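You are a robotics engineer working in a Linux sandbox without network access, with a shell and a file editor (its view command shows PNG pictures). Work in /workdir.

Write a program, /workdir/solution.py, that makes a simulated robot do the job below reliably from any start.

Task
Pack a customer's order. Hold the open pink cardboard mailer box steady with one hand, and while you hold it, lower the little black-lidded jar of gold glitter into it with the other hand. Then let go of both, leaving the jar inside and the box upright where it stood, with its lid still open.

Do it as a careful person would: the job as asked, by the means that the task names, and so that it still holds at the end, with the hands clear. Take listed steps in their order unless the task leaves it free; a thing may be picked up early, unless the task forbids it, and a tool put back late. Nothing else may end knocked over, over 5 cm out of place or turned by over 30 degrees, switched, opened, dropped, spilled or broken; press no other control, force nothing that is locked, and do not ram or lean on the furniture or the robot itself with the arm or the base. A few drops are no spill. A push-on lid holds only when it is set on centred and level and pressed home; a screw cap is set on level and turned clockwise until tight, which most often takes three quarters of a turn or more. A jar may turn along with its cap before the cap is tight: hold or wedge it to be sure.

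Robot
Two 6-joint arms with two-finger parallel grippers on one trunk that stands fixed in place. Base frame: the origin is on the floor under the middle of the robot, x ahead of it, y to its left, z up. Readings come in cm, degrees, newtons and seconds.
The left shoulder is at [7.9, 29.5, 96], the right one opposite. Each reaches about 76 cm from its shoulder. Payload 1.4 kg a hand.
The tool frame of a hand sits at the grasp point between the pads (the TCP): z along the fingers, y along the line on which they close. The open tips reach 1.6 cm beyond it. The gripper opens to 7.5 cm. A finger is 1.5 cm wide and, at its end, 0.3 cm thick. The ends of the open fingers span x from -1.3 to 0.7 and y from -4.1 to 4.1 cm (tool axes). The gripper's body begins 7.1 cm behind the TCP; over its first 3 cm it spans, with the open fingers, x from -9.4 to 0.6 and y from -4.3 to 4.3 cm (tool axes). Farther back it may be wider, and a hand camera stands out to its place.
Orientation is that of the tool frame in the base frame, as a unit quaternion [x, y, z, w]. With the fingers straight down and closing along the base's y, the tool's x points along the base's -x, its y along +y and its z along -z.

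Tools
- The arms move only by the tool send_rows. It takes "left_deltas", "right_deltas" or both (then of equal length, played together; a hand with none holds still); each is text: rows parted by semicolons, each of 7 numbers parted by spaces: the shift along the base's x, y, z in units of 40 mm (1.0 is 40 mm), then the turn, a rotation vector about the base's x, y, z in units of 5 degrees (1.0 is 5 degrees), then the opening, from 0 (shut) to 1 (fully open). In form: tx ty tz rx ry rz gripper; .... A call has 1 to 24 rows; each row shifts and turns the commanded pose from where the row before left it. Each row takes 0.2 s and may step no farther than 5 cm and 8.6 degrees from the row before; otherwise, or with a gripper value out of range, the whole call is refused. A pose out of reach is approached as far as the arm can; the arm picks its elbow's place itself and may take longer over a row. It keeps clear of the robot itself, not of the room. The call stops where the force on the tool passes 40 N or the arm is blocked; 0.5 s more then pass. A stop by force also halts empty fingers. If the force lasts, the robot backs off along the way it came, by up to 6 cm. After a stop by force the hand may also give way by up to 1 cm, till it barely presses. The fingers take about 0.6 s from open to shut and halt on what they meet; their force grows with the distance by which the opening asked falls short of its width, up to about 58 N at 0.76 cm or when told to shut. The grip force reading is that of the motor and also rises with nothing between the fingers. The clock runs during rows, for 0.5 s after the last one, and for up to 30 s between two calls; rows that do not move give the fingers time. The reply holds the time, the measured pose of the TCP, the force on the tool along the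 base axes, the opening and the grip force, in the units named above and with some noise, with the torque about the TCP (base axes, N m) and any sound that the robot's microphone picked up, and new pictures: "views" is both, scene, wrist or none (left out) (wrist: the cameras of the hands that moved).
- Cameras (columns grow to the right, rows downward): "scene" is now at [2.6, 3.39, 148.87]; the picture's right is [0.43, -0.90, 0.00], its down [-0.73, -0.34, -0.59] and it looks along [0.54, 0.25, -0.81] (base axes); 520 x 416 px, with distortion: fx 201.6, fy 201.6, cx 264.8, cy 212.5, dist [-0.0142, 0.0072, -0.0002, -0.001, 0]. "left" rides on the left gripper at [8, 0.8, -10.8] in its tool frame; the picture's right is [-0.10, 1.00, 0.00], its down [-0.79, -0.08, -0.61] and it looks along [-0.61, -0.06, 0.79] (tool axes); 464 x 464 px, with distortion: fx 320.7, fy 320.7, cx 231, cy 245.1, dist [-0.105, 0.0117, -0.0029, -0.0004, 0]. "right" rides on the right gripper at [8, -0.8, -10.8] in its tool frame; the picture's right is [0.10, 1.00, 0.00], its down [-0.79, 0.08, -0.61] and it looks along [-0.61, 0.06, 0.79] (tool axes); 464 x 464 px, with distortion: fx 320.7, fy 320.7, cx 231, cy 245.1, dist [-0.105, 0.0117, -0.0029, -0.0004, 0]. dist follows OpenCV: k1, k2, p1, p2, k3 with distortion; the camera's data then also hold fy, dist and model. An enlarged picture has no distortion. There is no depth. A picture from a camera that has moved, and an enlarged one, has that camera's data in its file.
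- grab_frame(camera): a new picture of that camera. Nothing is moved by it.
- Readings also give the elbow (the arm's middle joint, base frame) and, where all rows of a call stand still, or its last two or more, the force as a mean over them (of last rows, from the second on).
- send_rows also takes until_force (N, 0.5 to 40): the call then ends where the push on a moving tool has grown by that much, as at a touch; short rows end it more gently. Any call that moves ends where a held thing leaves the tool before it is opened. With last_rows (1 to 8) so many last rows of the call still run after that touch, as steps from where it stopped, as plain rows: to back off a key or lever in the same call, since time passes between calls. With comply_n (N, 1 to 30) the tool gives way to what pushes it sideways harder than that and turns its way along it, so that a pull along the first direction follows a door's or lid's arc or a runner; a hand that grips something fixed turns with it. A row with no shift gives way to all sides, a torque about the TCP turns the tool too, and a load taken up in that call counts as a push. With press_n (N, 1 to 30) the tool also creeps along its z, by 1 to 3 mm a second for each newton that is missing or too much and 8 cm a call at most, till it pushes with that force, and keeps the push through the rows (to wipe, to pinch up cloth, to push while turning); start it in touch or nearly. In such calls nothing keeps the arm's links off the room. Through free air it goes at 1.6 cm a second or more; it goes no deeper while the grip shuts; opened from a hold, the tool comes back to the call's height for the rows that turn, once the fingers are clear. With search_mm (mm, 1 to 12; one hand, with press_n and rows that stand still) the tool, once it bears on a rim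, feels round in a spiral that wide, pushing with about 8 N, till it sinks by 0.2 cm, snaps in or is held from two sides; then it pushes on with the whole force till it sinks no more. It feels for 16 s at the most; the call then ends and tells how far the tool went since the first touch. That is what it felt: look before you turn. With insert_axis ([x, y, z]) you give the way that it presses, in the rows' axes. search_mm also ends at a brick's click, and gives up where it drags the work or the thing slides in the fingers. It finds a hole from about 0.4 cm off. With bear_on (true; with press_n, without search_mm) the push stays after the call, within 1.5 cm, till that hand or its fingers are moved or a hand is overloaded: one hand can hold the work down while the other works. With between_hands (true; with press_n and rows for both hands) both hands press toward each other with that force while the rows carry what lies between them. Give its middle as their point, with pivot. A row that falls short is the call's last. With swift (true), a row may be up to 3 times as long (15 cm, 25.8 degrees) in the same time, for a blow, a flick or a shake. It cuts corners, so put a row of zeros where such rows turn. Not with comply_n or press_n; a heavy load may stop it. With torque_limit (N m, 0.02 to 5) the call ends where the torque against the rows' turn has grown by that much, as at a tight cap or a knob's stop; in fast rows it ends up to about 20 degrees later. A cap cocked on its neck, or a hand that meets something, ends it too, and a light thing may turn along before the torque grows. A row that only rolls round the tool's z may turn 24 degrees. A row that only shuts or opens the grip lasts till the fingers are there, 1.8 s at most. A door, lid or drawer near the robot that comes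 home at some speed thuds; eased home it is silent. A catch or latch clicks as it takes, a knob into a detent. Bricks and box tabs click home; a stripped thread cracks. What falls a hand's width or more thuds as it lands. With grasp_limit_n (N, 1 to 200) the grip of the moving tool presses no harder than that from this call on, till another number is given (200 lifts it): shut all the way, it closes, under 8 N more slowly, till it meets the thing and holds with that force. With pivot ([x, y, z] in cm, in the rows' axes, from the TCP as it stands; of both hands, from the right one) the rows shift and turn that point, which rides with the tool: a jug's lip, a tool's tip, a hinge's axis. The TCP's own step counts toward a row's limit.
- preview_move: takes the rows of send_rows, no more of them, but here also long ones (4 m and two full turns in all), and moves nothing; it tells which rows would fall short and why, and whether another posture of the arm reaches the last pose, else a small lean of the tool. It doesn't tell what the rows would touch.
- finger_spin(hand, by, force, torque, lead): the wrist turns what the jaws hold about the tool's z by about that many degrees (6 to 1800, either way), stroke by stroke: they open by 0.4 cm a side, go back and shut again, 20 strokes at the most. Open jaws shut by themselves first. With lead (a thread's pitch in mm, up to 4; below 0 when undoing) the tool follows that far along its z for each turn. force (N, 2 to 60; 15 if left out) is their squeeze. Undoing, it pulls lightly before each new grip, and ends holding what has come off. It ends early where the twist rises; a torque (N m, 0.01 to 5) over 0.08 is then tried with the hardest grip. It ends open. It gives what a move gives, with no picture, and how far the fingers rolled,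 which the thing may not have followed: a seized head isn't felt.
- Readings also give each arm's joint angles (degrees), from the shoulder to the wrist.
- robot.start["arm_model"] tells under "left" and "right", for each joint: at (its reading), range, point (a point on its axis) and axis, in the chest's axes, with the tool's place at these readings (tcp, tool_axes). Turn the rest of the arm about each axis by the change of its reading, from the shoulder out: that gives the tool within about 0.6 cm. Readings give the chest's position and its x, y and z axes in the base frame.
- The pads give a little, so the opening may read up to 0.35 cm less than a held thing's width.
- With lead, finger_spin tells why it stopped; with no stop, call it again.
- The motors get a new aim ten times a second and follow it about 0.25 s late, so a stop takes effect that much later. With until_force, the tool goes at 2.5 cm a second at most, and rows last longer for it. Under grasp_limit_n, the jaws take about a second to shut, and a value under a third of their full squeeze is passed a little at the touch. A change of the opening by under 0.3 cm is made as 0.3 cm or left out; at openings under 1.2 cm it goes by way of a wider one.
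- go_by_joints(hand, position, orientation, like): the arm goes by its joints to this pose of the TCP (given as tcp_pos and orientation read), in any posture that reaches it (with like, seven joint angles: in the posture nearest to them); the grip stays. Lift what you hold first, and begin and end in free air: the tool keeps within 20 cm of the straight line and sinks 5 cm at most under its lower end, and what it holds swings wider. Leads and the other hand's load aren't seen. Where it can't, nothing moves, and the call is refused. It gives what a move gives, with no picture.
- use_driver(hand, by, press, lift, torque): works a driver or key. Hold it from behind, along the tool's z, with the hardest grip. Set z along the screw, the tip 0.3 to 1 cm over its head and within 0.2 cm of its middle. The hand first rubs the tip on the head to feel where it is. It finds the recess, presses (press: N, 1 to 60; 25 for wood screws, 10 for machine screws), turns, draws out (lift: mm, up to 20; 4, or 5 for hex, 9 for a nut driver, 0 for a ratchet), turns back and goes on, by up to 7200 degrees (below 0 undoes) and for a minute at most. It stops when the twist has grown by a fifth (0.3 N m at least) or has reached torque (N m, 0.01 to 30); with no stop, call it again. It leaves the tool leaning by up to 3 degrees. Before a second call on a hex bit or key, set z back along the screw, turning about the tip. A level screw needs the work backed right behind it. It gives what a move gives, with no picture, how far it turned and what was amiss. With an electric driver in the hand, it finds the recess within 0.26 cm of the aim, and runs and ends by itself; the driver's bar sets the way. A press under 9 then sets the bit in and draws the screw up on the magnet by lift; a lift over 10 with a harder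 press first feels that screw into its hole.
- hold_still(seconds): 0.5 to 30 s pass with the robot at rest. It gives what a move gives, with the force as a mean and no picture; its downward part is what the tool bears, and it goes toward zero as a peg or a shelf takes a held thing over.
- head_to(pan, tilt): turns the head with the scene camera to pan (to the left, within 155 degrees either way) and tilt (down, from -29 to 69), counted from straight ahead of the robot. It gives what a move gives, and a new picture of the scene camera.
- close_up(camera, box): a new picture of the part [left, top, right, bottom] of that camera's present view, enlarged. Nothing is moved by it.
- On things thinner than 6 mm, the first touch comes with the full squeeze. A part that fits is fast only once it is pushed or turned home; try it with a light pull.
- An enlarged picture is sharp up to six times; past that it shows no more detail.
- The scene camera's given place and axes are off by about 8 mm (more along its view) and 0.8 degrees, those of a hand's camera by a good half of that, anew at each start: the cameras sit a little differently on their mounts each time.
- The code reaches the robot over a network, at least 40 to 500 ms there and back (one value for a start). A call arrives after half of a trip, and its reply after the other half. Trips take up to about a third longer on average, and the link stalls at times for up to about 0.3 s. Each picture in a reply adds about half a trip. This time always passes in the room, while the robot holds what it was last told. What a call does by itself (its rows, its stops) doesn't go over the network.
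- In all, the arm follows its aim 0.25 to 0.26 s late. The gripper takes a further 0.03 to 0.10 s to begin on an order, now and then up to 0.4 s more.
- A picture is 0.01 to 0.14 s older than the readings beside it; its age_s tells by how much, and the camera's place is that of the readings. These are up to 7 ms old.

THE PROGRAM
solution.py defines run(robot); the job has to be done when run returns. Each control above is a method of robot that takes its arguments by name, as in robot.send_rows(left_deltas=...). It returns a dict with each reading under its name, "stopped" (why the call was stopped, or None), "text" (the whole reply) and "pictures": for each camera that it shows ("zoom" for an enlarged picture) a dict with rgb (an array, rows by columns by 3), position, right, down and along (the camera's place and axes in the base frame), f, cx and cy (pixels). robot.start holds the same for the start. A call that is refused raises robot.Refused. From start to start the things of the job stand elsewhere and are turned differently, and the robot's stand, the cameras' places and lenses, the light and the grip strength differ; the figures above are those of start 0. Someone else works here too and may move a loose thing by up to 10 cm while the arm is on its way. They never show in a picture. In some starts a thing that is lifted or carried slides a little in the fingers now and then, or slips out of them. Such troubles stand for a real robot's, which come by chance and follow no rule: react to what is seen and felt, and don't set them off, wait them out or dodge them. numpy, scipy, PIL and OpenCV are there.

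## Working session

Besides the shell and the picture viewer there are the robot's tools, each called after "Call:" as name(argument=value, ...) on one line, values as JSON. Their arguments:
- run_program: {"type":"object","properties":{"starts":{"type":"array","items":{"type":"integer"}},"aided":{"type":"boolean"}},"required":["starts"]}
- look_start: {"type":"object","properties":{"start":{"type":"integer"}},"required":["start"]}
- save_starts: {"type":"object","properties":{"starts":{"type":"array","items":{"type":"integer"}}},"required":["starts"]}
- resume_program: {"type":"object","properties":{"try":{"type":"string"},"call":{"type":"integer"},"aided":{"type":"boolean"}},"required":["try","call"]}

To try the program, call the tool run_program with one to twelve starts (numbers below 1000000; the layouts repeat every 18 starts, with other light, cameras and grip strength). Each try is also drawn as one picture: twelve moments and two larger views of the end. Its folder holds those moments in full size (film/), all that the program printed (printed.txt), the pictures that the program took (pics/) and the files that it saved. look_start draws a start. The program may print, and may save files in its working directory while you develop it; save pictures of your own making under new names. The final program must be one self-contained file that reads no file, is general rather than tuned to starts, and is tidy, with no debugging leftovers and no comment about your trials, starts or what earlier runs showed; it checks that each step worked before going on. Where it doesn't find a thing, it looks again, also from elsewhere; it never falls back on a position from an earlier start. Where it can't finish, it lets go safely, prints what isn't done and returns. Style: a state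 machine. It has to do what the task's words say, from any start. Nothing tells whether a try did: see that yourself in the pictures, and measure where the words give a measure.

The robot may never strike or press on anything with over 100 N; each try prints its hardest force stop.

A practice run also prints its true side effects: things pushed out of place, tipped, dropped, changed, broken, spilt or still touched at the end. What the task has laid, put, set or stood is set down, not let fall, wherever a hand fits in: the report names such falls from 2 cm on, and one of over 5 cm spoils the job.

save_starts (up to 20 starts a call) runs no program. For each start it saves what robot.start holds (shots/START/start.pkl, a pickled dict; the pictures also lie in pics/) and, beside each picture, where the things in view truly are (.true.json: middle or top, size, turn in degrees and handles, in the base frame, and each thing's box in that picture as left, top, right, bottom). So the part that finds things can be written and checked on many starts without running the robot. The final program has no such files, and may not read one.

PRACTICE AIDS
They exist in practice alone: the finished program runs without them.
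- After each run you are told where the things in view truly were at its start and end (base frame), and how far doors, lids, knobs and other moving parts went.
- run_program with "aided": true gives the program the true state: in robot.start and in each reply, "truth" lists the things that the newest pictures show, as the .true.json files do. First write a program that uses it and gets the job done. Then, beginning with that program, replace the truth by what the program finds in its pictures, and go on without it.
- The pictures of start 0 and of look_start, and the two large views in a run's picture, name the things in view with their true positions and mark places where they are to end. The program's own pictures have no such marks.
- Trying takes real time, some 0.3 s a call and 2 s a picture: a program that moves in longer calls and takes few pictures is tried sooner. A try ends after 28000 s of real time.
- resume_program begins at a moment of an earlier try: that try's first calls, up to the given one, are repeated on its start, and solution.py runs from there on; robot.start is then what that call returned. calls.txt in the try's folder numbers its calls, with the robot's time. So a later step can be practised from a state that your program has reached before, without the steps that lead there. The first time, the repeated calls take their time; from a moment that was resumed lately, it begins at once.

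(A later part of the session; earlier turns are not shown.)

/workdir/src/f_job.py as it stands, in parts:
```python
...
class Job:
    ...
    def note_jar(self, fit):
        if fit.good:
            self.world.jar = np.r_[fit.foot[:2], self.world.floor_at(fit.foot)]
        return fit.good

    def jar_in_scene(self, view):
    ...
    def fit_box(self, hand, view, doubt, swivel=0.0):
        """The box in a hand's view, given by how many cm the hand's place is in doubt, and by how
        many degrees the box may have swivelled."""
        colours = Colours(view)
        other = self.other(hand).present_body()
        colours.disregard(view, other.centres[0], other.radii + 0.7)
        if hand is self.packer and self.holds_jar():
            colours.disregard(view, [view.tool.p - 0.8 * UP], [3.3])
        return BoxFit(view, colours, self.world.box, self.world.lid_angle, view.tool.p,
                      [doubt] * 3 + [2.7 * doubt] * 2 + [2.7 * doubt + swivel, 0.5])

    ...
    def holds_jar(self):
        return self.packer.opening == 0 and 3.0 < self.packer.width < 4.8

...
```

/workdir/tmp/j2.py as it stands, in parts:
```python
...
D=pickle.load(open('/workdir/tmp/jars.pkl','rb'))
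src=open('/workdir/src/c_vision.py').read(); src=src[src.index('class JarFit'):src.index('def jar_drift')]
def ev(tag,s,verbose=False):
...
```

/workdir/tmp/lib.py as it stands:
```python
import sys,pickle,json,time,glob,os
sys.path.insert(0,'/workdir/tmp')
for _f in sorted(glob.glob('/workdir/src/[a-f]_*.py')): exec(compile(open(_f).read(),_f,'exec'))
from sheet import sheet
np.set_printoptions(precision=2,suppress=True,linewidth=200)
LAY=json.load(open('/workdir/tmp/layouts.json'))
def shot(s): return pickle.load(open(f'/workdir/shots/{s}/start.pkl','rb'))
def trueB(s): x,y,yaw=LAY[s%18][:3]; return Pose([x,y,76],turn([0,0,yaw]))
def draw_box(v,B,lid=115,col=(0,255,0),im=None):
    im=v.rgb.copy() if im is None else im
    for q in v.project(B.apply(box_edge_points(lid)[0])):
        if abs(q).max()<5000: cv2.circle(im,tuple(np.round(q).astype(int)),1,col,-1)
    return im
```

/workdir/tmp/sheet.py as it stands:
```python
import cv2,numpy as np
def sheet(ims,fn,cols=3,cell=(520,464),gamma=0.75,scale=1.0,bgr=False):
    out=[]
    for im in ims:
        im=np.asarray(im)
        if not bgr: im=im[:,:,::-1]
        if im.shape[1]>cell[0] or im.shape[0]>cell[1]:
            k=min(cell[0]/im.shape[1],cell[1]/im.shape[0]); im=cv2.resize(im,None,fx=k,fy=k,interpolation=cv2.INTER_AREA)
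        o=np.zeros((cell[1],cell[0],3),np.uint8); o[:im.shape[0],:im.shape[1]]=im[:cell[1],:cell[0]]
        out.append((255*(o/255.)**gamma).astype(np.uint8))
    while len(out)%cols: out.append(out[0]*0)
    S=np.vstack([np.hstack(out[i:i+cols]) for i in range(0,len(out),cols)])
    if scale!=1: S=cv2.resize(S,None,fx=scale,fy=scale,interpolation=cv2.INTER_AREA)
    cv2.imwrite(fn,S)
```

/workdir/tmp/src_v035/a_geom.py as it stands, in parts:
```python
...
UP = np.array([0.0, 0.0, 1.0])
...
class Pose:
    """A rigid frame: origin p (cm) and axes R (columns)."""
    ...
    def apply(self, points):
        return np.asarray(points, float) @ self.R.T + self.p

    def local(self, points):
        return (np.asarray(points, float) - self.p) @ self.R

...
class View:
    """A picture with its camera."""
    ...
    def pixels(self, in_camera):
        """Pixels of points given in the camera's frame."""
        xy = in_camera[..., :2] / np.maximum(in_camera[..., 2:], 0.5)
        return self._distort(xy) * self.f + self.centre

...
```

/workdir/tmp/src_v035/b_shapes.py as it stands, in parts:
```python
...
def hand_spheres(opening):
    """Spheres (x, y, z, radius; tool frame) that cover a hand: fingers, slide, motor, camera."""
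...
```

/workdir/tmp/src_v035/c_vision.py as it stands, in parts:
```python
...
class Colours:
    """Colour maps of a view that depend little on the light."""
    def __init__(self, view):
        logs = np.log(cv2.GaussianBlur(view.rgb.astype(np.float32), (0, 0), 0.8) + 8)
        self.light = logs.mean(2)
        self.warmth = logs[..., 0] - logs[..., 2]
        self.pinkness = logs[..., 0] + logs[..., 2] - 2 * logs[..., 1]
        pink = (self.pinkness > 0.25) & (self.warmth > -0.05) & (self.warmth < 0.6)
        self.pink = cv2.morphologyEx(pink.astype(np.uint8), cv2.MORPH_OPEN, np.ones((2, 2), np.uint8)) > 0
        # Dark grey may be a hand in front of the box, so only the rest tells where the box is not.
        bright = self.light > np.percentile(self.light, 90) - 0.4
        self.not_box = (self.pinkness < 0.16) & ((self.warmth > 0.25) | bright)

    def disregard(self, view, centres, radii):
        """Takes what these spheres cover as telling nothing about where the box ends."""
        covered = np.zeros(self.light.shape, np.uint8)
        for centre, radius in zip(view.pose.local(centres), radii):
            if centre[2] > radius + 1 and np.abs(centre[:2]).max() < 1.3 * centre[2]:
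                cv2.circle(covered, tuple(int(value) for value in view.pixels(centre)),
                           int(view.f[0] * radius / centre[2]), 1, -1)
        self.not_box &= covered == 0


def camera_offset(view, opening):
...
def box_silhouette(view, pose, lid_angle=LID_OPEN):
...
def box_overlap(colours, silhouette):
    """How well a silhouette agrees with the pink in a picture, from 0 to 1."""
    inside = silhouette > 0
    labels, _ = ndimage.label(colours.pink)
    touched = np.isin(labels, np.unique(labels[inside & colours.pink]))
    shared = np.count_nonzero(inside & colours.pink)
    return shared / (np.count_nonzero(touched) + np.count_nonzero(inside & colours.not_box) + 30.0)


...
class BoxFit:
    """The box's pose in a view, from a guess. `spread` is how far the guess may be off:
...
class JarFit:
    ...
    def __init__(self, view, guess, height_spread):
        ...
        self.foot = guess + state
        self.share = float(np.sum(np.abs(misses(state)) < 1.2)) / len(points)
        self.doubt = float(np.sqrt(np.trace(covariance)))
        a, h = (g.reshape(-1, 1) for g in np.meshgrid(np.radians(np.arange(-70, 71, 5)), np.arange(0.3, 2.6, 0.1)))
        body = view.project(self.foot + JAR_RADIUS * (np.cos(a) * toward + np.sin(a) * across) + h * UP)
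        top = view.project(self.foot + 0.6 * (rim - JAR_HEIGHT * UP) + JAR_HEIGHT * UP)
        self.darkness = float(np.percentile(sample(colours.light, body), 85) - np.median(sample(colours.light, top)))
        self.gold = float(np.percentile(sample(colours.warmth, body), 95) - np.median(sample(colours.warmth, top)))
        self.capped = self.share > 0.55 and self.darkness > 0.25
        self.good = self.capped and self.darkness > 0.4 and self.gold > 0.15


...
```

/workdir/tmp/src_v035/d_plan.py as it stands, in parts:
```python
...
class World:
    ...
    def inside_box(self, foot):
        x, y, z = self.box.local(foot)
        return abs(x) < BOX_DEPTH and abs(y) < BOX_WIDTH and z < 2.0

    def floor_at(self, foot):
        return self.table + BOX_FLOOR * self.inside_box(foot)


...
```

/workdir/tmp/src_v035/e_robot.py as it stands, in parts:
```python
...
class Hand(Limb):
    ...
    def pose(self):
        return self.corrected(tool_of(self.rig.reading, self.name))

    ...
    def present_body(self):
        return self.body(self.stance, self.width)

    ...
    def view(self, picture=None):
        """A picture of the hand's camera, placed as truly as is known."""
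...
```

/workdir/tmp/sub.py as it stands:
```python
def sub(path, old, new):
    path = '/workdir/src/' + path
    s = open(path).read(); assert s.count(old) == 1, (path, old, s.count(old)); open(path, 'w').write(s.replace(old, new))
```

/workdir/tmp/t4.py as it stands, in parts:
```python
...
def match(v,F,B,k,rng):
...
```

```bash
cd /workdir && grep -n "residual" runs/035_*/trace.txt | awk '{print $1,$3}' | tr '\n' ' '; echo; grep -v "^  #" runs/035_start308/trace.txt | cut -c1-230 | head -90; cat tmp/show.py
```

```text
runs/035_start306/trace.txt:62: -0.01 runs/035_start307/trace.txt:64: -0.06 runs/035_start308/trace.txt:68: -0.04 runs/035_start308/trace.txt:149: -0.19 runs/035_start308/trace.txt:222: 0.04 runs/035_start309/trace.txt:63: -0.00 runs/035_start310/trace.txt:61: -0.05 runs/035_start311/trace.txt:63: 0.05 runs/035_start312/trace.txt:62: 0.13 runs/035_start313/trace.txt:64: 0.04 runs/035_start314/trace.txt:62: -0.01 runs/035_start316/trace.txt:61: 0.04 runs/035_start317/trace.txt:66: -0.13 runs/035_start321/trace.txt:63: 0.09 
SURVEY 0s truth box None None/None jar None/None
  scene box (array([40.58, 12.69, 76.23]), np.float64(-112.9), np.float64(115.8), np.float64(0.99), 197)
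  fit l True ov 0.98 ed 178 db 0.26 d [-1.45 -0.17  0.39] [-0.3  0.5  2.2] bias [0. 0. 0.] [0. 0. 0.] cam [-0.06  0.23 -0.37] 0.88 at [  1.51 -13.53  25.71]
  fit r True ov 0.93 ed 57 db 1.31 d [-1.08  0.17 -0.24] [-0.1 -1.5 -0.7] bias [0. 0. 0.] [0. 0. 0.] cam [-0.09  0.33  0.51] 0.88 at [24.79 -6.34 22.64]
  jar True [47.36 -8.7  76.25] from [47.08 -8.31 76.23] sh 1.00 dk 1.23 g 0.52 db 0.12
PLAN_ALL 9s truth box None None/None jar None/None
  plan 0.71 left hold [ 5.33 -4.8   3.5 ] [-22.89  55.    -0.  ] pick [47.36 -9.1  78.93 90.   35.    0.  ] place [-1.    2.6   3.05] [90. 35.  0.]
HOLD_BOX 9s truth box None None/None jar None/None
  route gap 2.8 to [ 35.44  15.66  94.42 -30.    15.     0.  ]
  fit l True ov 0.98 ed 174 db 0.12 d [-0.37 -0.15 -0.1 ] [-0.3 -0.1  0.6] bias [-1.45 -0.17  0.39] [ 0.2  0.5 -2.2] cam [-0.06  0.23 -0.37] 0.88 at [-0.82 -6.31 18.23]
  route gap 3.7 to [ 32.5   10.32  86.19 -22.89  35.     0.  ]
  fit l True ov 0.98 ed 142 db 0.07 d [ 0.15  0.06 -0.14] [ 0.3  0.5 -0.3] bias [-1.83 -0.32  0.29] [ 0.2  0.3 -2.9] cam [-0.06  0.23 -0.37] 0.88 at [ 5.23 -6.09  9.83]
  fit l True ov 0.98 ed 104 db 0.12 d [-0.31  0.08  0.12] [1.  0.8 0.2] bias [-1.68 -0.26  0.14] [ 0.4  0.9 -2.6] cam [-0.06  0.23 -0.37] 0.88 at [ 5.57 -5.05  7.87]
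  fit l True ov 0.95 ed 76 db 0.24 d [-0.11 -0.16 -0.25] [-0.3 -0.7 -0.3] bias [-1.98 -0.18  0.26] [-0.2  2.  -2.2] cam [-0.06  0.23 -0.37] 0.88 at [ 5.61 -4.74  3.32]
  fit l True ov 0.98 ed 72 db 0.06 d [ 0.55 -0.02 -0.06] [-0.9 -0.7  0.9] bias [-2.09 -0.34  0.01] [ 0.1  1.2 -2.1] cam [-0.06  0.23 -0.37] 0.88 at [ 5.3  -4.35  3.05]
STRAIGHTEN_BOX 47s truth box None None/None jar None/None
SIGHT_BOX 47s truth box None None/None jar None/None
  route gap 3.7 to [36.47  2.86 97.62 70.   20.    0.  ]
  fit r True ov 0.98 ed 128 db 0.49 d [-1.15 -0.05  0.97] [-2.3 -0.5 -0.8] bias [-1.08  0.17 -0.24] [ 0.1 -1.5  0.7] cam [-0.09  0.33  0.51] 0.88 at [11.27  0.14 22.47]
  route gap 2.2 to [43.37  7.44 92.65 90.   35.    0.  ]
  fit r True ov 0.98 ed 112 db 0.24 d [ 0.02 -0.34 -0.17] [-0.9 -0.   0.4] bias [-2.23  0.12  0.73] [1.6 0.6 1. ] cam [-0.1   0.31  0.53] 0.89 at [ 3.69  5.52 16.36]
PLAN_PACKING 57s truth box None None/None jar None/None
  plan 0.32 left hold [ 5.27 -4.27  3.09] [-23.19  55.85   0.27] pick [47.36 -9.1  78.93 90.   35.    0.  ] place [-1.    2.6   3.05] [90. 35.  0.]
PICK_JAR 57s truth box None None/None jar None/None
  route gap 2.5 to [ 47.36 -10.82  85.39  90.    35.     0.  ]
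  jar True [47.02 -8.59 76.34] from [47.36 -8.7  76.23] sh 1.00 dk 1.02 g 0.53 db 0.12
  jar True [46.91 -8.34 76.19] from [47.02 -8.59 76.23] sh 1.00 dk 0.97 g 0.51 db 0.11
LIFT_JAR 74s truth box None None/None jar None/None
  drift [0. 0.] truth box None None/None jar None/None
CARRY_JAR 76s truth box None None/None jar None/None
  route gap 1.5 to [42.82 12.54 84.14 90.   35.    0.  ]
  drift [0. 0.] truth box None None/None jar None/None
LOWER_JAR 84s truth box None None/None jar None/None
  fit l True ov 0.97 ed 71 db 0.06 d [-0.07  0.   -0.06] [-0.8 -0.8 -0. ] bias [-2.09 -0.34  0.01] [ 0.1  1.2 -2.1] cam [-0.06  0.23 -0.37] 0.88 at [ 5.32 -4.38  3.05]
  fit r True ov 0.88 ed 95 db 0.08 d [ 0.02 -0.17 -0.19] [0.7 0.  0.3] bias [-2.21 -0.22  0.49] [1.3 1.5 0.7] cam [-0.1   0.31  0.53] 0.89 at [-1.07  3.06  8.99]
  fit r False ov 0.81 ed 110 db 0.04 d [ 0.03 -0.06 -0.03] [ 0.3  0.  -0.1] bias [-2.19 -0.39  0.3 ] [1.2 0.8 0.5] cam [-0.1   0.31  0.53] 0.89 at [-1.01  2.73  5.8 ]
  TROUBLE the box is not where it was
RECOVER 90s truth box None None/None jar None/None
  route gap 1.6 to [46.8  -8.74 84.14 89.81 34.77  0.32]
  residual -0.04
  route gap 2.8 to [ 47.2  -10.38  88.91  89.74  34.87   0.19]
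  route gap 1.6 to [ 32.37  10.28  85.74 -23.24  35.87   0.17]
SURVEY 136s truth box None None/None jar None/None
  route gap 6.0 to [ 26. -44. 100. -20.  10.   0.]
  route gap 3.5 to [ 26.  44. 100.  20.  10.   0.]
  scene box (array([40.58, 12.6 , 76.22]), np.float64(-113.4), np.float64(115.8), np.float64(0.99), 198)
  jar True [47.34 -7.89 76.24] from [47.08 -7.9  76.22] sh 1.00 dk 1.22 g 0.52 db 0.12
PLAN_ALL 147s truth box None None/None jar None/None
  plan 0.81 left hold [ 4.84 -7.33  3.5 ] [-68.4  50.   -0. ] pick [47.14 -8.24 78.92 60.   25.    0.  ] place [2.   3.3  3.05] [60. 25.  0.]
HOLD_BOX 147s truth box None None/None jar None/None
  route gap 2.7 to [ 35.44  15.57  94.41 -30.    15.     0.  ]
  fit l True ov 0.98 ed 175 db 0.12 d [0.25 0.   0.27] [-0.7 -0.7  0.7] bias [-2.09 -0.34  0.01] [ 0.1  1.2 -2.1] cam [-0.06  0.23 -0.37] 0.88 at [-0.9  -5.94 18.7 ]
  route gap 3.2 to [ 31.08  13.21  85.65 -68.4   50.     0.  ]
  fit l True ov 0.98 ed 80 db 0.19 d [-0.01 -0.05 -0.18] [-0.4  0.5 -0.6] bias [-1.84 -0.34  0.28] [ 0.1  0.3 -2.9] cam [-0.06  0.23 -0.37] 0.88 at [ 3.46 -8.59  9.35]
  fit l True ov 0.98 ed 81 db 0.13 d [ 0.11  0.12 -0.04] [-0.  -0.1  0.5] bias [-1.85 -0.4   0.09] [ 1.   0.  -2.9] cam [-0.06  0.23 -0.37] 0.88 at [ 4.7  -7.31  7.45]
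  fit l True ov 0.96 ed 81 db 0.12 d [-0.01 -0.19 -0.01] [ 0.2 -0.1  0.2] bias [-1.74 -0.28  0.05] [ 0.6 -0.  -3.2] cam [-0.06  0.23 -0.37] 0.88 at [ 4.98 -7.34  3.46]
  fit l True ov 0.97 ed 70 db 0.13 d [ 0.1   0.16 -0.  ] [-0.2  0.2 -2.9] bias [-1.75 -0.47  0.05] [ 0.3  0.2 -3.1] cam [-0.06  0.23 -0.37] 0.88 at [ 4.79 -7.3   3.35]
STRAIGHTEN_BOX 185s truth box None None/None jar None/None
SIGHT_BOX 185s truth box None None/None jar None/None
  route gap 3.2 to [33.69  4.9  97.61 50.   20.    0.  ]
  fit r True ov 0.97 ed 118 db 0.34 d [0.58 0.23 0.37] [ 0.7 -0.7  0.6] bias [-2.19 -0.39  0.3 ] [1.2 0.8 0.5] cam [-0.1   0.31  0.53] 0.89 at [ 9.56 -2.8  21.84]
  route gap 3.3 to [40.27  5.07 96.15 60.   25.    0.  ]
  fit r True ov 0.95 ed 122 db 0.23 d [-0.19  0.15 -0.  ] [-0.5 -0.   0.4] bias [-1.61 -0.17  0.67] [ 1.  -0.2 -0. ] cam [-0.1   0.31  0.53] 0.89 at [ 7.46  2.14 19.91]
PLAN_PACKING 193s truth box None None/None jar None/None
  plan 0.57 left hold [ 4.76 -7.29  3.34] [-67.84  49.48   0.09] pick [47.21 -8.27 78.92 70.   25.    0.  ] place [2.   3.3  3.05] [70. 25.  0.]
PICK_JAR 193s truth box None None/None jar None/None
  route gap 3.8 to [46.77 -9.46 85.64 70.   25.    0.  ]
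  jar True [47.31 -7.53 76.31] from [47.34 -7.89 76.22] sh 1.00 dk 1.35 g 0.53 db 0.11
  jar True [47.25 -7.29 76.27] from [47.31 -7.53 76.22] sh 1.00 dk 1.34 g 0.48 db 0.10
LIFT_JAR 213s truth box None None/None jar None/None
  drift [0. 0.] truth box None None/None jar None/None
CARRY_JAR 216s truth box None None/None jar None/None
  route gap 1.2 to [42.79  9.87 84.16 70.   25.    0.  ]
  drift [0. 0.] truth box None None/None jar None/None
LOWER_JAR 221s truth box None None/None jar None/None
  fit l True ov 0.97 ed 71 db 0.12 d [0.01 0.03 0.  ] [-0.2  0.2  0.1] bias [-1.75 -0.47  0.05] [ 0.3  0.2 -3.1] cam [-0.06  0.23 -0.37] 0.88 at [ 4.78 -7.31  3.35]
  fit r True ov 0.84 ed 91 db 0.13 d [ 0.2  -0.37 -0.12] [-0.2  0.5 -0.1] bias [-1.8  -0.01  0.53] [ 1.1  0.2 -0.4] cam [-0.1   0.31  0.53] 0.89 at [2.22 4.04 9.26]
  fit r False ov 0.77 ed 89 db 0.07 d [-0.09 -0.03 -0.07] [ 0.4 -0.2 -0. ] bias [-1.59 -0.39  0.41] [ 0.8  0.6 -0.2] cam [-0.1   0.31  0.53] 0.89 at [2.01 3.28 5.3 ]
  TROUBLE the box is not where it was
RECOVER 227s truth box None None/None jar None/None
  route gap 1.5 to [46.94 -7.7  84.16 69.78 24.63  0.08]
  residual -0.19
  route gap 2.8 to [46.96 -8.67 88.85 69.95 25.99 -1.22]
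  route gap 2.8 to [ 31.1   13.1   85.55 -67.72  49.68   0.35]
SURVEY 269s truth box None None/None jar None/None
  route gap 6.0 to [ 26. -44. 100. -20.  10.   0.]
  route gap 3.0 to [ 26.  44. 100.  20.  10.   0.]
  scene box (array([40.4 , 12.81, 76.22]), np.float64(-111.4), np.float64(115.8), np.float64(0.99), 197)
  jar True [47.41 -7.03 76.24] from [47.4  -6.69 76.22] sh 1.00 dk 1.23 g 0.52 db 0.12
PLAN_ALL 280s truth box None None/None jar None/None
exec(open('/workdir/tmp/lib.py').read())
run=glob.glob('/workdir/runs/%s*'%sys.argv[1])[0]; L=pickle.load(open(run+'/log.pkl','rb'))
lo,hi=(int(sys.argv[2]),int(sys.argv[3])) if len(sys.argv)>3 else (0,999); sc=float(sys.argv[4]) if len(sys.argv)>4 else .7
ims=[]
for e in L:
    if not lo<=e['n']<=hi: continue
    v=View(e['pic']); im=v.rgb.copy()
    if 'pose' in e: v.pose=Pose(*e['pose'])
    if 'box' in e: draw_box(v,Pose(*e['box'][:2]),e['box'][2],im=im)
    for foot,good in e.get('jars',[]):
        a=np.radians(np.arange(0,360,12))
        for z in (0,3.5):
            for q in v.project(foot+np.c_[2.1*np.cos(a),2.1*np.sin(a),a*0+z]):
                if abs(q).max()<5000: cv2.circle(im,tuple(np.round(q).astype(int)),1,(0,255,255) if good else (255,0,0),-1)
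    cv2.putText(im,'%d %s %s'%(e['n'],e['state'],e['cam']),(4,16),0,.55,(255,255,0),2); ims.append(im)
sheet(ims,'/workdir/tmp/a.png',cols=min(len(ims),int(2.9/sc+.5)),cell=(464,464),scale=sc); print(len(ims))
```

```bash
cd /workdir && cat tmp/lib.py | head -30; grep -n "fit r False" -B6 runs/035_start308/trace.txt | cut -c1-120 | head -20
```

```text
import sys,pickle,json,time,glob,os
sys.path.insert(0,'/workdir/tmp')
for _f in sorted(glob.glob('/workdir/src/[a-f]_*.py')): exec(compile(open(_f).read(),_f,'exec'))
from sheet import sheet
np.set_printoptions(precision=2,suppress=True,linewidth=200)
LAY=json.load(open('/workdir/tmp/layouts.json'))
def shot(s): return pickle.load(open(f'/workdir/shots/{s}/start.pkl','rb'))
def trueB(s): x,y,yaw=LAY[s%18][:3]; return Pose([x,y,76],turn([0,0,yaw]))
def draw_box(v,B,lid=115,col=(0,255,0),im=None):
    im=v.rgb.copy() if im is None else im
    for q in v.project(B.apply(box_edge_points(lid)[0])):
        if abs(q).max()<5000: cv2.circle(im,tuple(np.round(q).astype(int)),1,col,-1)
    return im
51-  drift [0. 0.] truth box None None/None jar None/None
52-LOWER_JAR 84s truth box None None/None jar None/None
53-  fit l True ov 0.97 ed 71 db 0.06 d [-0.07  0.   -0.06] [-0.8 -0.8 -0. ] bias [-2.09 -0.34  0.01] [ 0.1  1.2 -2.1] c
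54-  fit r True ov 0.88 ed 95 db 0.08 d [ 0.02 -0.17 -0.19] [0.7 0.  0.3] bias [-2.21 -0.22  0.49] [1.3 1.5 0.7] cam [-0
55-  #37 88.0s r n=4 d=[-0.39  0.   -0.75] r=[-1.2  1.3 -0.5]  -> [45.2  12.96 84.44] w=4.03 g=18 F=[-6. -4.  0.] 
56-  #38 90.1s r n=6 d=[-0.19 -0.03 -2.96] r=[-0.2  0.   0.2]  -> [45.08 13.07 81.83] w=4.03 g=19 F=[-2. -2.  0.] 
57:  fit r False ov 0.81 ed 110 db 0.04 d [ 0.03 -0.06 -0.03] [ 0.3  0.  -0.1] bias [-2.19 -0.39  0.3 ] [1.2 0.8 0.5] ca
--
131-  drift [0. 0.] truth box None None/None jar None/None
132-LOWER_JAR 221s truth box None None/None jar None/None
133-  fit l True ov 0.97 ed 71 db 0.12 d [0.01 0.03 0.  ] [-0.2  0.2  0.1] bias [-1.75 -0.47  0.05] [ 0.3  0.2 -3.1] cam
134-  fit r True ov 0.84 ed 91 db 0.13 d [ 0.2  -0.37 -0.12] [-0.2  0.5 -0.1] bias [-1.8  -0.01  0.53] [ 1.1  0.2 -0.4] 
135-  #94 224.8s r n=4 d=[-0.47  0.5  -1.01] r=[-0.2  0.7 -0. ]  -> [44.42 10.34 84.2 ] w=3.99 g=19 F=[-1. -2.  0.] 
136-  #95 226.9s r n=6 d=[-0.04 -0.08 -2.84] r=[-0.1  0.5 -0.1]  -> [44.43 10.33 81.22] w=3.99 g=19 F=[-5. -5. -1.] 
137:  fit r False ov 0.77 ed 89 db 0.07 d [-0.09 -0.03 -0.07] [ 0.4 -0.2 -0. ] bias [-1.59 -0.39  0.41] [ 0.8  0.6 -0.2]
```

```bash
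cd /workdir && cat > tmp/ov.py <<'E'
exec(open('/workdir/tmp/lib.py').read())
run=glob.glob('/workdir/runs/%s*'%sys.argv[1])[0]; L=pickle.load(open(run+'/log.pkl','rb'))
ns=[int(a) for a in sys.argv[2:]]; ims=[]
for e in L:
    if e['n'] in ns and 'box' in e:
        v=View(e['pic']); v.pose=Pose(*e['pose']); B=Pose(*e['box'][:2]); c=Colours(v)
        ims.append(draw_box(v,B,e['box'][2]))
        s=box_silhouette(v,B,e['box'][2])>0
        m=np.zeros_like(v.rgb); m[s&c.pink]=(0,160,0); m[s&c.not_box]=(255,0,0); m[~s&c.pink]=(0,0,255); m[s&~c.pink&~c.not_box]=(90,90,90)
        ims.append(m)
sheet(ims,'/workdir/tmp/a.png',cols=4,cell=(464,464),scale=.75); print(len(ims))
E
python3 tmp/ov.py 035_start308 36 39 93 96
```

```text
8
```

View /workdir/tmp/a.png

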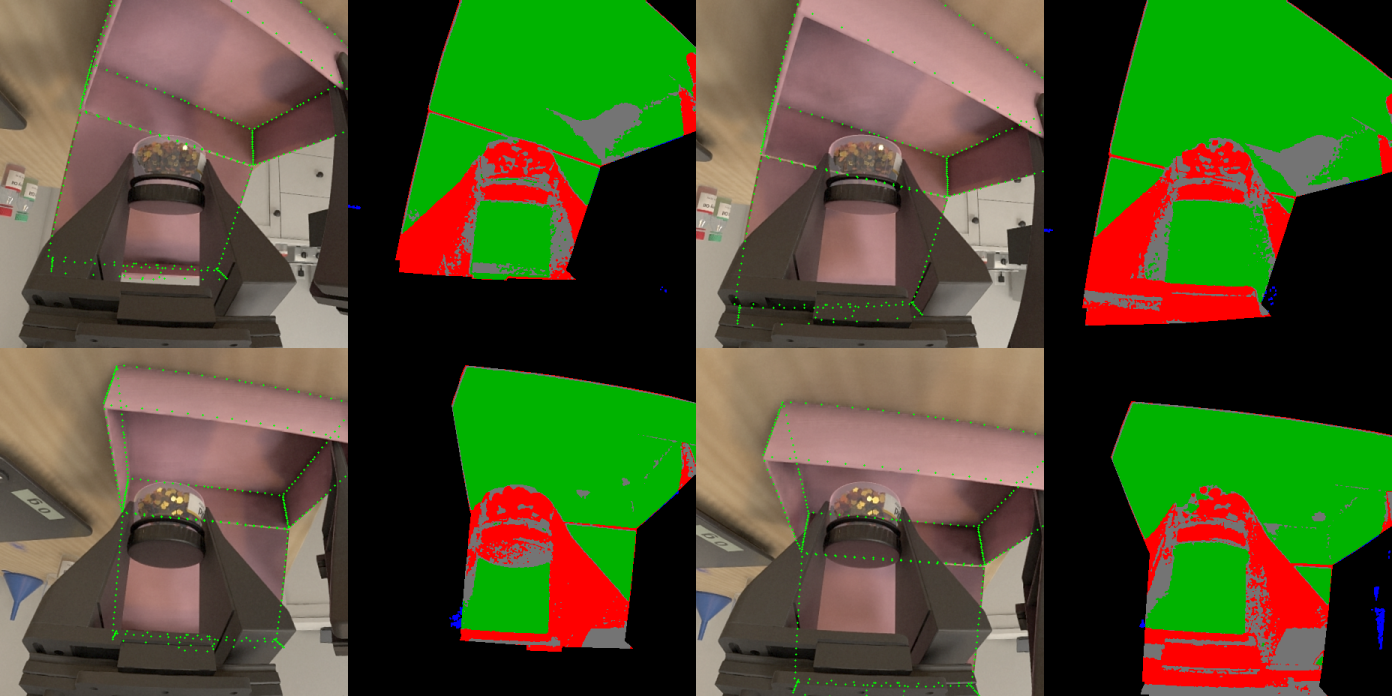

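```bash
cd /workdir && cat > tmp/ov2.py <<'E'
exec(open('/workdir/tmp/lib.py').read())
from multiprocessing import Pool
def one(run):
    L=pickle.load(open(run+'/log.pkl','rb')); out=[]
    for e in L:
        if 'box' not in e or 'pose' not in e or not e.get('world'): continue
        v=View(e['pic']); v.pose=Pose(*e['pose']); T=Pose(*e['tool']); W=Pose(*e['world'][:2]); lid=e['box'][2]
        w=e['r'][e['cam']+'_grip_width']; res=[]
        for own in (0,1):
            c=Colours(v)
            if 3<w<4.8: c.disregard(v,[T.p-0.8*UP],[3.3])
            if own:
                s=hand_spheres(w); c.disregard(v,T.apply(s[:,:3]),s[:,3]+0.45)
            f=BoxFit(v,c,W,lid,T.p,[1.]*3+[2.7]*3+[.5]); res.append(f)
        a,b=res
        out.append((run.split('/')[-1],e['n'],e['state'],a.overlap,b.overlap,a.edges,b.edges,a.good,b.good,np.linalg.norm(a.pose.local(T.p)-b.pose.local(T.p)),a.doubt,b.doubt))
    return out
runs=[r for p in sys.argv[1:] for r in sorted(glob.glob('/workdir/runs/%s*'%p)) if os.path.exists(r+'/log.pkl')]
with Pool(2) as P: R=sum(P.map(one,runs),[])
pickle.dump(R,open('/workdir/tmp/ov2.pkl','wb'))
A=np.array([r[3:] for r in R],float); print(len(A))
for i,n in enumerate('ov_old ov_new ed_old ed_new good_old good_new dpos doubt_old doubt_new'.split()): print(n,np.percentile(A[:,i],[0,1,5,50,95,99,100]))
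for r in sorted(R,key=lambda r:r[3])[:8]: print(r[:3],np.array(r[3:],float))
print()
for r in sorted(R,key=lambda r:r[4])[:8]: print(r[:3],np.array(r[3:],float))
print()
for r in sorted(R,key=lambda r:-r[9])[:8]: print(r[:3],np.array(r[3:],float))
E
time OMP_NUM_THREADS=1 python3 tmp/ov2.py 035 032 030
```

```text
383
ov_old [0.77 0.87 0.93 0.98 1.   1.   1.  ]
ov_new [0.9  0.93 0.96 0.99 1.   1.   1.  ]
ed_old [  3.    20.    26.1   97.   179.9  209.36 238.  ]
ed_new [  3.    16.82  23.    96.   178.9  209.18 237.  ]
good_old [0. 1. 1. 1. 1. 1. 1.]
good_new [1. 1. 1. 1. 1. 1. 1.]
dpos [0.   0.   0.   0.01 0.17 0.6  0.73]
doubt_old [0.02 0.02 0.03 0.15 0.63 1.   1.42]
doubt_new [0.02 0.02 0.03 0.16 0.69 1.01 1.42]
('035_start308', 96, 'lower_jar') [ 0.77  0.98 93.   89.    0.    1.    0.01  0.06  0.07]
('035_start308', 39, 'lower_jar') [  0.8    0.98 114.   111.     0.     1.     0.     0.04   0.04]
('035_start308', 93, 'lower_jar') [ 0.83  0.98 97.   97.    1.    1.    0.    0.12  0.12]
('035_start321', 42, 'lower_jar') [  0.86   0.99 133.   128.     1.     1.     0.02   0.05   0.05]
('035_start308', 36, 'lower_jar') [ 0.87  0.97 98.   95.    1.    1.    0.01  0.08  0.09]
('032_start330106', 42, 'lower_jar') [  0.89   0.98 126.   122.     1.     1.     0.     0.02   0.03]
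('035_start308', 74, 'sight_box') [  0.89   0.92 114.   111.     1.     1.     0.16   0.32   0.34]
('035_start308', 154, 'lower_jar') [ 0.9   0.99 65.   65.    1.    1.    0.    0.23  0.23]

('030_start226', 11, 'hold_box') [ 0.9   0.9  73.   73.    1.    1.    0.01  0.17  0.17]
('035_start308', 134, 'sight_box') [  0.92   0.92 107.   102.     1.     1.     0.01   0.25   0.25]
('035_start308', 74, 'sight_box') [  0.89   0.92 114.   111.     1.     1.     0.16   0.32   0.34]
('032_start107884', 20, 'straighten_box') [ 0.93  0.93 68.   48.    1.    1.    0.05  0.16  0.24]
('030_start226', 16, 'hold_box') [ 0.93  0.93 69.   49.    1.    1.    0.07  0.19  0.22]
('032_start107884', 18, 'hold_box') [ 0.93  0.93 70.   52.    1.    1.    0.14  0.16  0.23]
('030_start226', 13, 'hold_box') [ 0.93  0.93 61.   67.    1.    1.    0.01  0.16  0.16]
('035_start313', 65, 'check') [  0.93   0.93 174.   169.     1.     1.     0.01   0.2    0.21]

('035_start314', 17, 'hold_box') [ 0.98  0.98 98.   50.    1.    1.    0.73  0.11  0.29]
('035_start314', 35, 'lower_jar') [ 0.98  0.98 96.   49.    1.    1.    0.64  0.11  0.33]
('032_start218995', 18, 'hold_box') [ 0.98  0.97 31.   28.    1.    1.    0.63  0.29  0.61]
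('030_start224', 13, 'hold_box') [ 1.    1.   28.   50.    1.    1.    0.63  1.02  0.5 ]
('032_start330106', 15, 'hold_box') [ 0.99  1.   22.   18.    1.    1.    0.59  0.53  0.43]
('030_start224', 35, 'lower_jar') [ 1.    1.   21.   25.    1.    1.    0.56  0.7   1.05]
('032_start330106', 38, 'lower_jar') [ 0.99  1.   20.   17.    1.    1.    0.52  0.54  0.44]
('035_start308', 132, 'sight_box') [  0.94   0.94 134.   125.     1.     1.     0.41   0.31   0.32]
real	0m26.253s
user	0m47.665s
sys	0m0.805s
```

```bash
cd /workdir && for k in 0.0 0.2; do sed "s/s\[:,3\]+0.45/s[:,3]+$k/" tmp/ov2.py > tmp/ov3.py; echo == $k; OMP_NUM_THREADS=1 python3 tmp/ov3.py 035 032 030 | sed -n '2,14p;19,22p;28,33p'; done
```

```text
== 0.0
ov_old [0.77 0.87 0.93 0.98 1.   1.   1.  ]
ov_new [0.9  0.93 0.95 0.99 1.   1.   1.  ]
ed_old [  3.    20.    26.1   97.   179.9  209.36 238.  ]
ed_new [  3.    19.46  25.2   97.   179.9  209.36 238.  ]
good_old [0. 1. 1. 1. 1. 1. 1.]
good_new [1. 1. 1. 1. 1. 1. 1.]
dpos [0.   0.   0.   0.   0.12 0.44 0.74]
doubt_old [0.02 0.02 0.03 0.15 0.63 1.   1.42]
doubt_new [0.02 0.02 0.03 0.16 0.69 1.   1.42]
('035_start308', 96, 'lower_jar') [ 0.77  0.94 93.   91.    0.    1.    0.    0.06  0.06]
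('035_start308', 39, 'lower_jar') [  0.8    0.94 114.   111.     0.     1.     0.     0.04   0.04]
('035_start308', 93, 'lower_jar') [ 0.83  0.94 97.   97.    1.    1.    0.    0.12  0.12]
('035_start321', 42, 'lower_jar') [  0.86   0.97 133.   125.     1.     1.     0.01   0.05   0.05]

('030_start226', 11, 'hold_box') [ 0.9   0.9  73.   73.    1.    1.    0.    0.17  0.17]
('035_start308', 74, 'sight_box') [  0.89   0.91 114.   117.     1.     1.     0.08   0.32   0.32]
('035_start308', 134, 'sight_box') [  0.92   0.92 107.   104.     1.     1.     0.01   0.25   0.25]

('032_start218995', 18, 'hold_box') [ 0.98  0.96 31.   28.    1.    1.    0.74  0.29  0.64]
('035_start314', 17, 'hold_box') [ 0.98  0.98 98.   63.    1.    1.    0.56  0.11  0.21]
('035_start310', 34, 'lower_jar') [ 0.99  1.   80.   30.    1.    1.    0.51  0.07  0.68]
('032_start330106', 38, 'lower_jar') [ 0.99  0.99 20.   21.    1.    1.    0.49  0.54  0.43]
('030_start224', 15, 'hold_box') [ 0.99  0.99 23.   22.    1.    1.    0.42  1.04  0.97]
== 0.2
ov_old [0.77 0.87 0.93 0.98 1.   1.   1.  ]
ov_new [0.9  0.93 0.96 0.99 1.   1.   1.  ]
ed_old [  3.    20.    26.1   97.   179.9  209.36 238.  ]
ed_new [  3.    18.    25.    97.   178.9  209.36 238.  ]
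good_old [0. 1. 1. 1. 1. 1. 1.]
good_new [1. 1. 1. 1. 1. 1. 1.]
dpos [0.   0.   0.   0.   0.17 0.39 0.73]
doubt_old [0.02 0.02 0.03 0.15 0.63 1.   1.42]
doubt_new [0.02 0.02 0.03 0.16 0.72 1.01 1.42]
('035_start308', 96, 'lower_jar') [ 0.77  0.97 93.   91.    0.    1.    0.    0.06  0.06]
('035_start308', 39, 'lower_jar') [  0.8    0.97 114.   111.     0.     1.     0.     0.04   0.04]
('035_start308', 93, 'lower_jar') [ 0.83  0.96 97.   97.    1.    1.    0.    0.12  0.12]
('035_start321', 42, 'lower_jar') [  0.86   0.98 133.   125.     1.     1.     0.01   0.05   0.05]

('030_start226', 11, 'hold_box') [ 0.9   0.9  73.   73.    1.    1.    0.    0.17  0.17]
('035_start308', 134, 'sight_box') [  0.92   0.92 107.   103.     1.     1.     0.02   0.25   0.25]
('035_start308', 74, 'sight_box') [  0.89   0.92 114.   114.     1.     1.     0.06   0.32   0.33]

('035_start314', 35, 'lower_jar') [ 0.98  0.98 96.   51.    1.    1.    0.73  0.11  0.32]
('035_start314', 17, 'hold_box') [ 0.98  0.98 98.   55.    1.    1.    0.71  0.11  0.24]
('032_start218995', 18, 'hold_box') [ 0.98  0.97 31.   30.    1.    1.    0.7   0.29  0.6 ]
('032_start330106', 15, 'hold_box') [ 0.99  1.   22.   21.    1.    1.    0.54  0.53  0.45]
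('032_start441217', 19, 'hold_box') [ 0.98  0.99 32.   24.    1.    1.    0.36  0.48  1.01]
```

```bash
cd /workdir && python3 - <<'E'
import sys; sys.path.insert(0,'tmp')
from sub import sub
sub('c_vision.py','''        self.not_box = (self.pinkness < 0.16) & ((self.warmth > 0.25) | bright)

    def disregard(self, view, centres, radii):
        """Takes what these spheres cover as telling nothing about where the box ends."""
        covered = np.zeros(self.light.shape, np.uint8)
        for centre, radius in zip(view.pose.local(centres), radii):
            if centre[2] > radius + 1 and np.abs(centre[:2]).max() < 1.3 * centre[2]:
                cv2.circle(covered, tuple(int(value) for value in view.pixels(centre)),
                           int(view.f[0] * radius / centre[2]), 1, -1)
        self.not_box &= covered == 0
''','''        self.not_box = (self.pinkness < 0.16) & ((self.warmth > 0.25) | bright)
        self.own_hand = np.zeros(self.light.shape, bool)


def covered_by(view, centres, radii):
    """The pixels that these spheres cover."""
    mask = np.zeros(view.rgb.shape[:2], np.uint8)
    for centre, radius in zip(view.pose.local(centres), radii):
        if centre[2] > radius + 1 and np.abs(centre[:2]).max() < 1.3 * centre[2]:
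            cv2.circle(mask, tuple(int(value) for value in view.pixels(centre)), int(view.f[0] * radius / centre[2]), 1, -1)
    return mask > 0
''')
sub('c_vision.py','''    return shared / (np.count_nonzero(touched) + np.count_nonzero(inside & colours.not_box) + 30.0)''',
'''    missing = np.count_nonzero(inside & colours.not_box & ~colours.own_hand)
    return shared / (np.count_nonzero(touched) + missing + 30.0)''')
sub('f_job.py','''        colours = Colours(view)
        other = self.other(hand).present_body()
        colours.disregard(view, other.centres[0], other.radii + 0.7)
        if hand is self.packer and self.holds_jar():
            colours.disregard(view, [view.tool.p - 0.8 * UP], [3.3])
''','''        colours, own, other = Colours(view), hand_spheres(hand.width), self.other(hand).present_body()
        colours.own_hand = covered_by(view, view.tool.apply(own[:, :3]), own[:, 3] + 0.4)
        colours.not_box &= ~covered_by(view, other.centres[0], other.radii + 0.7)
        if hand is self.packer and self.holds_jar():
            colours.not_box &= ~covered_by(view, [view.tool.p - 0.8 * UP], [3.3])
''')
E
./build.sh debug; grep -h "  fit" runs/03[0-5]_*/trace.txt | awk '{print $3}' | sort | uniq -c; grep -h "  jar " runs/03[0-5]_*/trace.txt | grep True | sed 's/.*sh /sh /' | awk '{print $2}' | sort -n | head -5 | tr '\n' ' ';  grep -h "  jar " runs/03[0-5]_*/trace.txt | grep True | sed 's/.*sh /sh /' | awk '{print $4}' | sort -n | head -5| tr '\n' ' '; grep -h "  jar " runs/03[0-5]_*/trace.txt | grep True | sed 's/.*sh /sh /' | awk '{print $6}' | sort -n | head -5| tr '\n' ' '; grep  "  jar False" runs/03[025]_*/trace.txt | cut -c1-140
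```

```text
1456 solution.py
      6 False
    721 True
0.57 0.57 0.57 0.57 0.58 0.58 0.62 0.68 0.70 0.77 0.16 0.17 0.19 0.19 0.20 runs/030_start221/trace.txt:  jar False [ 69.51 -35.07  77.  ] from [ 68.99 -34.15  77.  ] sh 0.23 dk 2.12 g 0.36 db 0.18
runs/032_start30011/trace.txt:  jar False [ 69.76 -36.36  76.9 ] from [ 69.37 -35.67  76.89] sh 0.28 dk 2.14 g 0.31 db 0.18
runs/032_start330106/trace.txt:  jar False [43.85 12.28 76.66] from [43.63 12.63 76.67] sh 1.00 dk 1.60 g 0.14 db 0.12
runs/032_start330106/trace.txt:  jar False [44.05 12.34 76.32] from [44.13 12.63 76.32] sh 1.00 dk 1.60 g 0.14 db 0.12
runs/032_start330106/trace.txt:  jar False [13.63 47.15 76.32] from [14.13 47.63 76.32] sh 0.32 dk 1.44 g 0.11 db 0.13
runs/032_start330106/trace.txt:  jar False [45.6  13.31 76.68] from [46.13 13.13 76.67] sh 1.00 dk 1.58 g 0.15 db 0.12
runs/032_start52817/trace.txt:  jar False [ 69.31 -33.43  76.82] from [ 68.58 -32.51  76.81] sh 0.43 dk 1.94 g 0.23 db 0.15
runs/032_start63390/trace.txt:  jar False [ 64.29 -39.02  76.59] from [ 63.87 -38.64  76.59] sh 0.45 dk 1.93 g 0.12 db 0.15
runs/032_start96773/trace.txt:  jar False [ 69.63 -35.04  76.37] from [ 69.1  -34.32  76.37] sh 0.28 dk 2.18 g 0.35 db 0.18
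runs/035_start311/trace.txt:  jar False [ 68.53 -35.56  78.33] from [ 68.5  -35.17  78.33] sh 0.47 dk 2.25 g 0.37 db 0.16
```

```bash
cd /workdir && cat > tmp/jars.py <<'E'
import sys,glob,re
R=[]
for pre in sys.argv[1:]:
  for f in sorted(glob.glob(f'/workdir/runs/{pre}*/trace.txt')):
    st='';n=0
    for l in open(f):
        m=re.match(r'([A-Z_]+) ',l)
        if m: st=m[1]
        m=re.match(r'  #(\d+)',l)
        if m: n=int(m[1])
        m=re.match(r'  jar (\w+) (\[.*?\]) from (\[.*?\]) sh (\S+) dk (\S+) g (\S+)',l)
        if m: R.append((f.split('/')[-2],st,n,m[1],m[2],float(m[4]),float(m[5]),float(m[6])))
G=[r for r in R if r[3]=='True']; print(len(R),len(G))
for k in (5,6,7):
    for r in sorted(G,key=lambda r:r[k])[:9]: print(*r)
    print()
E
python3 tmp/jars.py 02 03
```

```text
659 400
031_start230 SURVEY 47 True [81.72 13.48 76.3 ] 0.57 1.32 0.32
031_start230 SURVEY 47 True [81.74 13.49 76.29] 0.57 1.32 0.32
031_start230 SURVEY 47 True [81.79 13.47 76.26] 0.57 1.32 0.32
033_start245 PICK_JAR 96 True [55.03 -2.16 76.44] 0.57 0.84 0.52
031_start228 SURVEY 129 True [38.43 -0.88 76.54] 0.58 0.7 0.31
031_start228 SURVEY 215 True [38.11 -0.36 77.06] 0.58 0.62 0.34
031_start230 SURVEY 47 True [81.77 13.49 76.27] 0.58 1.31 0.34
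031_start228 SURVEY 54 True [37.61 -0.97 76.51] 0.6 0.58 0.35
021_start131 PICK_JAR 20 True [53.85 -3.19 76.64] 0.62 0.9 0.47

031_start228 SURVEY 54 True [37.61 -0.97 76.51] 0.6 0.58 0.35
031_start228 SURVEY 215 True [38.11 -0.36 77.06] 0.58 0.62 0.34
035_start306 PICK_JAR 24 True [49.23 -9.23 76.89] 1.0 0.68 0.54
021_start126 PICK_JAR 22 True [ 50.11 -10.28  76.21] 1.0 0.7 0.52
031_start228 SURVEY 129 True [38.43 -0.88 76.54] 0.58 0.7 0.31
032_start85662 PICK_JAR 26 True [47.06 -8.19 76.36] 1.0 0.77 0.58
027_start136 CHECK 57 True [42.23  8.08 74.63] 1.0 0.78 0.32
030_start225 CHECK 54 True [38.5   3.48 76.71] 1.0 0.81 0.23
031_start231 PICK_JAR 132 True [52.12 10.02 76.41] 1.0 0.81 0.19

032_start330106 CHECK 58 True [43.51 10.7  76.65] 1.0 1.58 0.16
030_start220 CHECK 59 True [45.01 10.87 76.93] 1.0 1.57 0.17
021_start130 CHECK 59 True [46.18  9.84 76.68] 1.0 1.59 0.18
022_start151 CHECK 60 True [55.38  7.53 76.65] 1.0 1.5 0.19
023_start165 CHECK 53 True [48.65 11.72 76.1 ] 1.0 0.94 0.19
031_start231 PICK_JAR 132 True [52.12 10.02 76.41] 1.0 0.81 0.19
032_start552328 CHECK 56 True [ 44.15 -12.1   75.96] 1.0 1.52 0.19
021_start115 CHECK 53 True [56.95 10.68 77.37] 0.97 1.48 0.2
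023_start169 CHECK 108 True [57.8  8.1 76.2] 0.97 1.46 0.2
```

```bash
cd /workdir && python3 - <<'E'
import sys; sys.path.insert(0,'tmp')
from sub import sub
sub('c_vision.py','''        self.capped = self.share > 0.55 and self.darkness > 0.25
        self.good = self.capped and self.darkness > 0.4 and self.gold > 0.15
''','''        self.capped = self.share > 0.55 and self.darkness > 0.4
        self.good = self.capped and self.gold > 0.15
''')
sub('f_job.py','''        if fit.good:
            self.world.jar = np.r_[fit.foot[:2], self.world.floor_at(fit.foot)]
        return fit.good
''','''        """Takes a fit for the jar if it shows the glitter, or just the cap where the box's walls hide that."""
        found = fit.good or (fit.capped and self.jar_set_down and self.world.inside_box(fit.foot))
        if found:
            self.world.jar = np.r_[fit.foot[:2], self.world.floor_at(fit.foot)]
        return found
''')
E
./build.sh debug
```

```text
1458 solution.py
```

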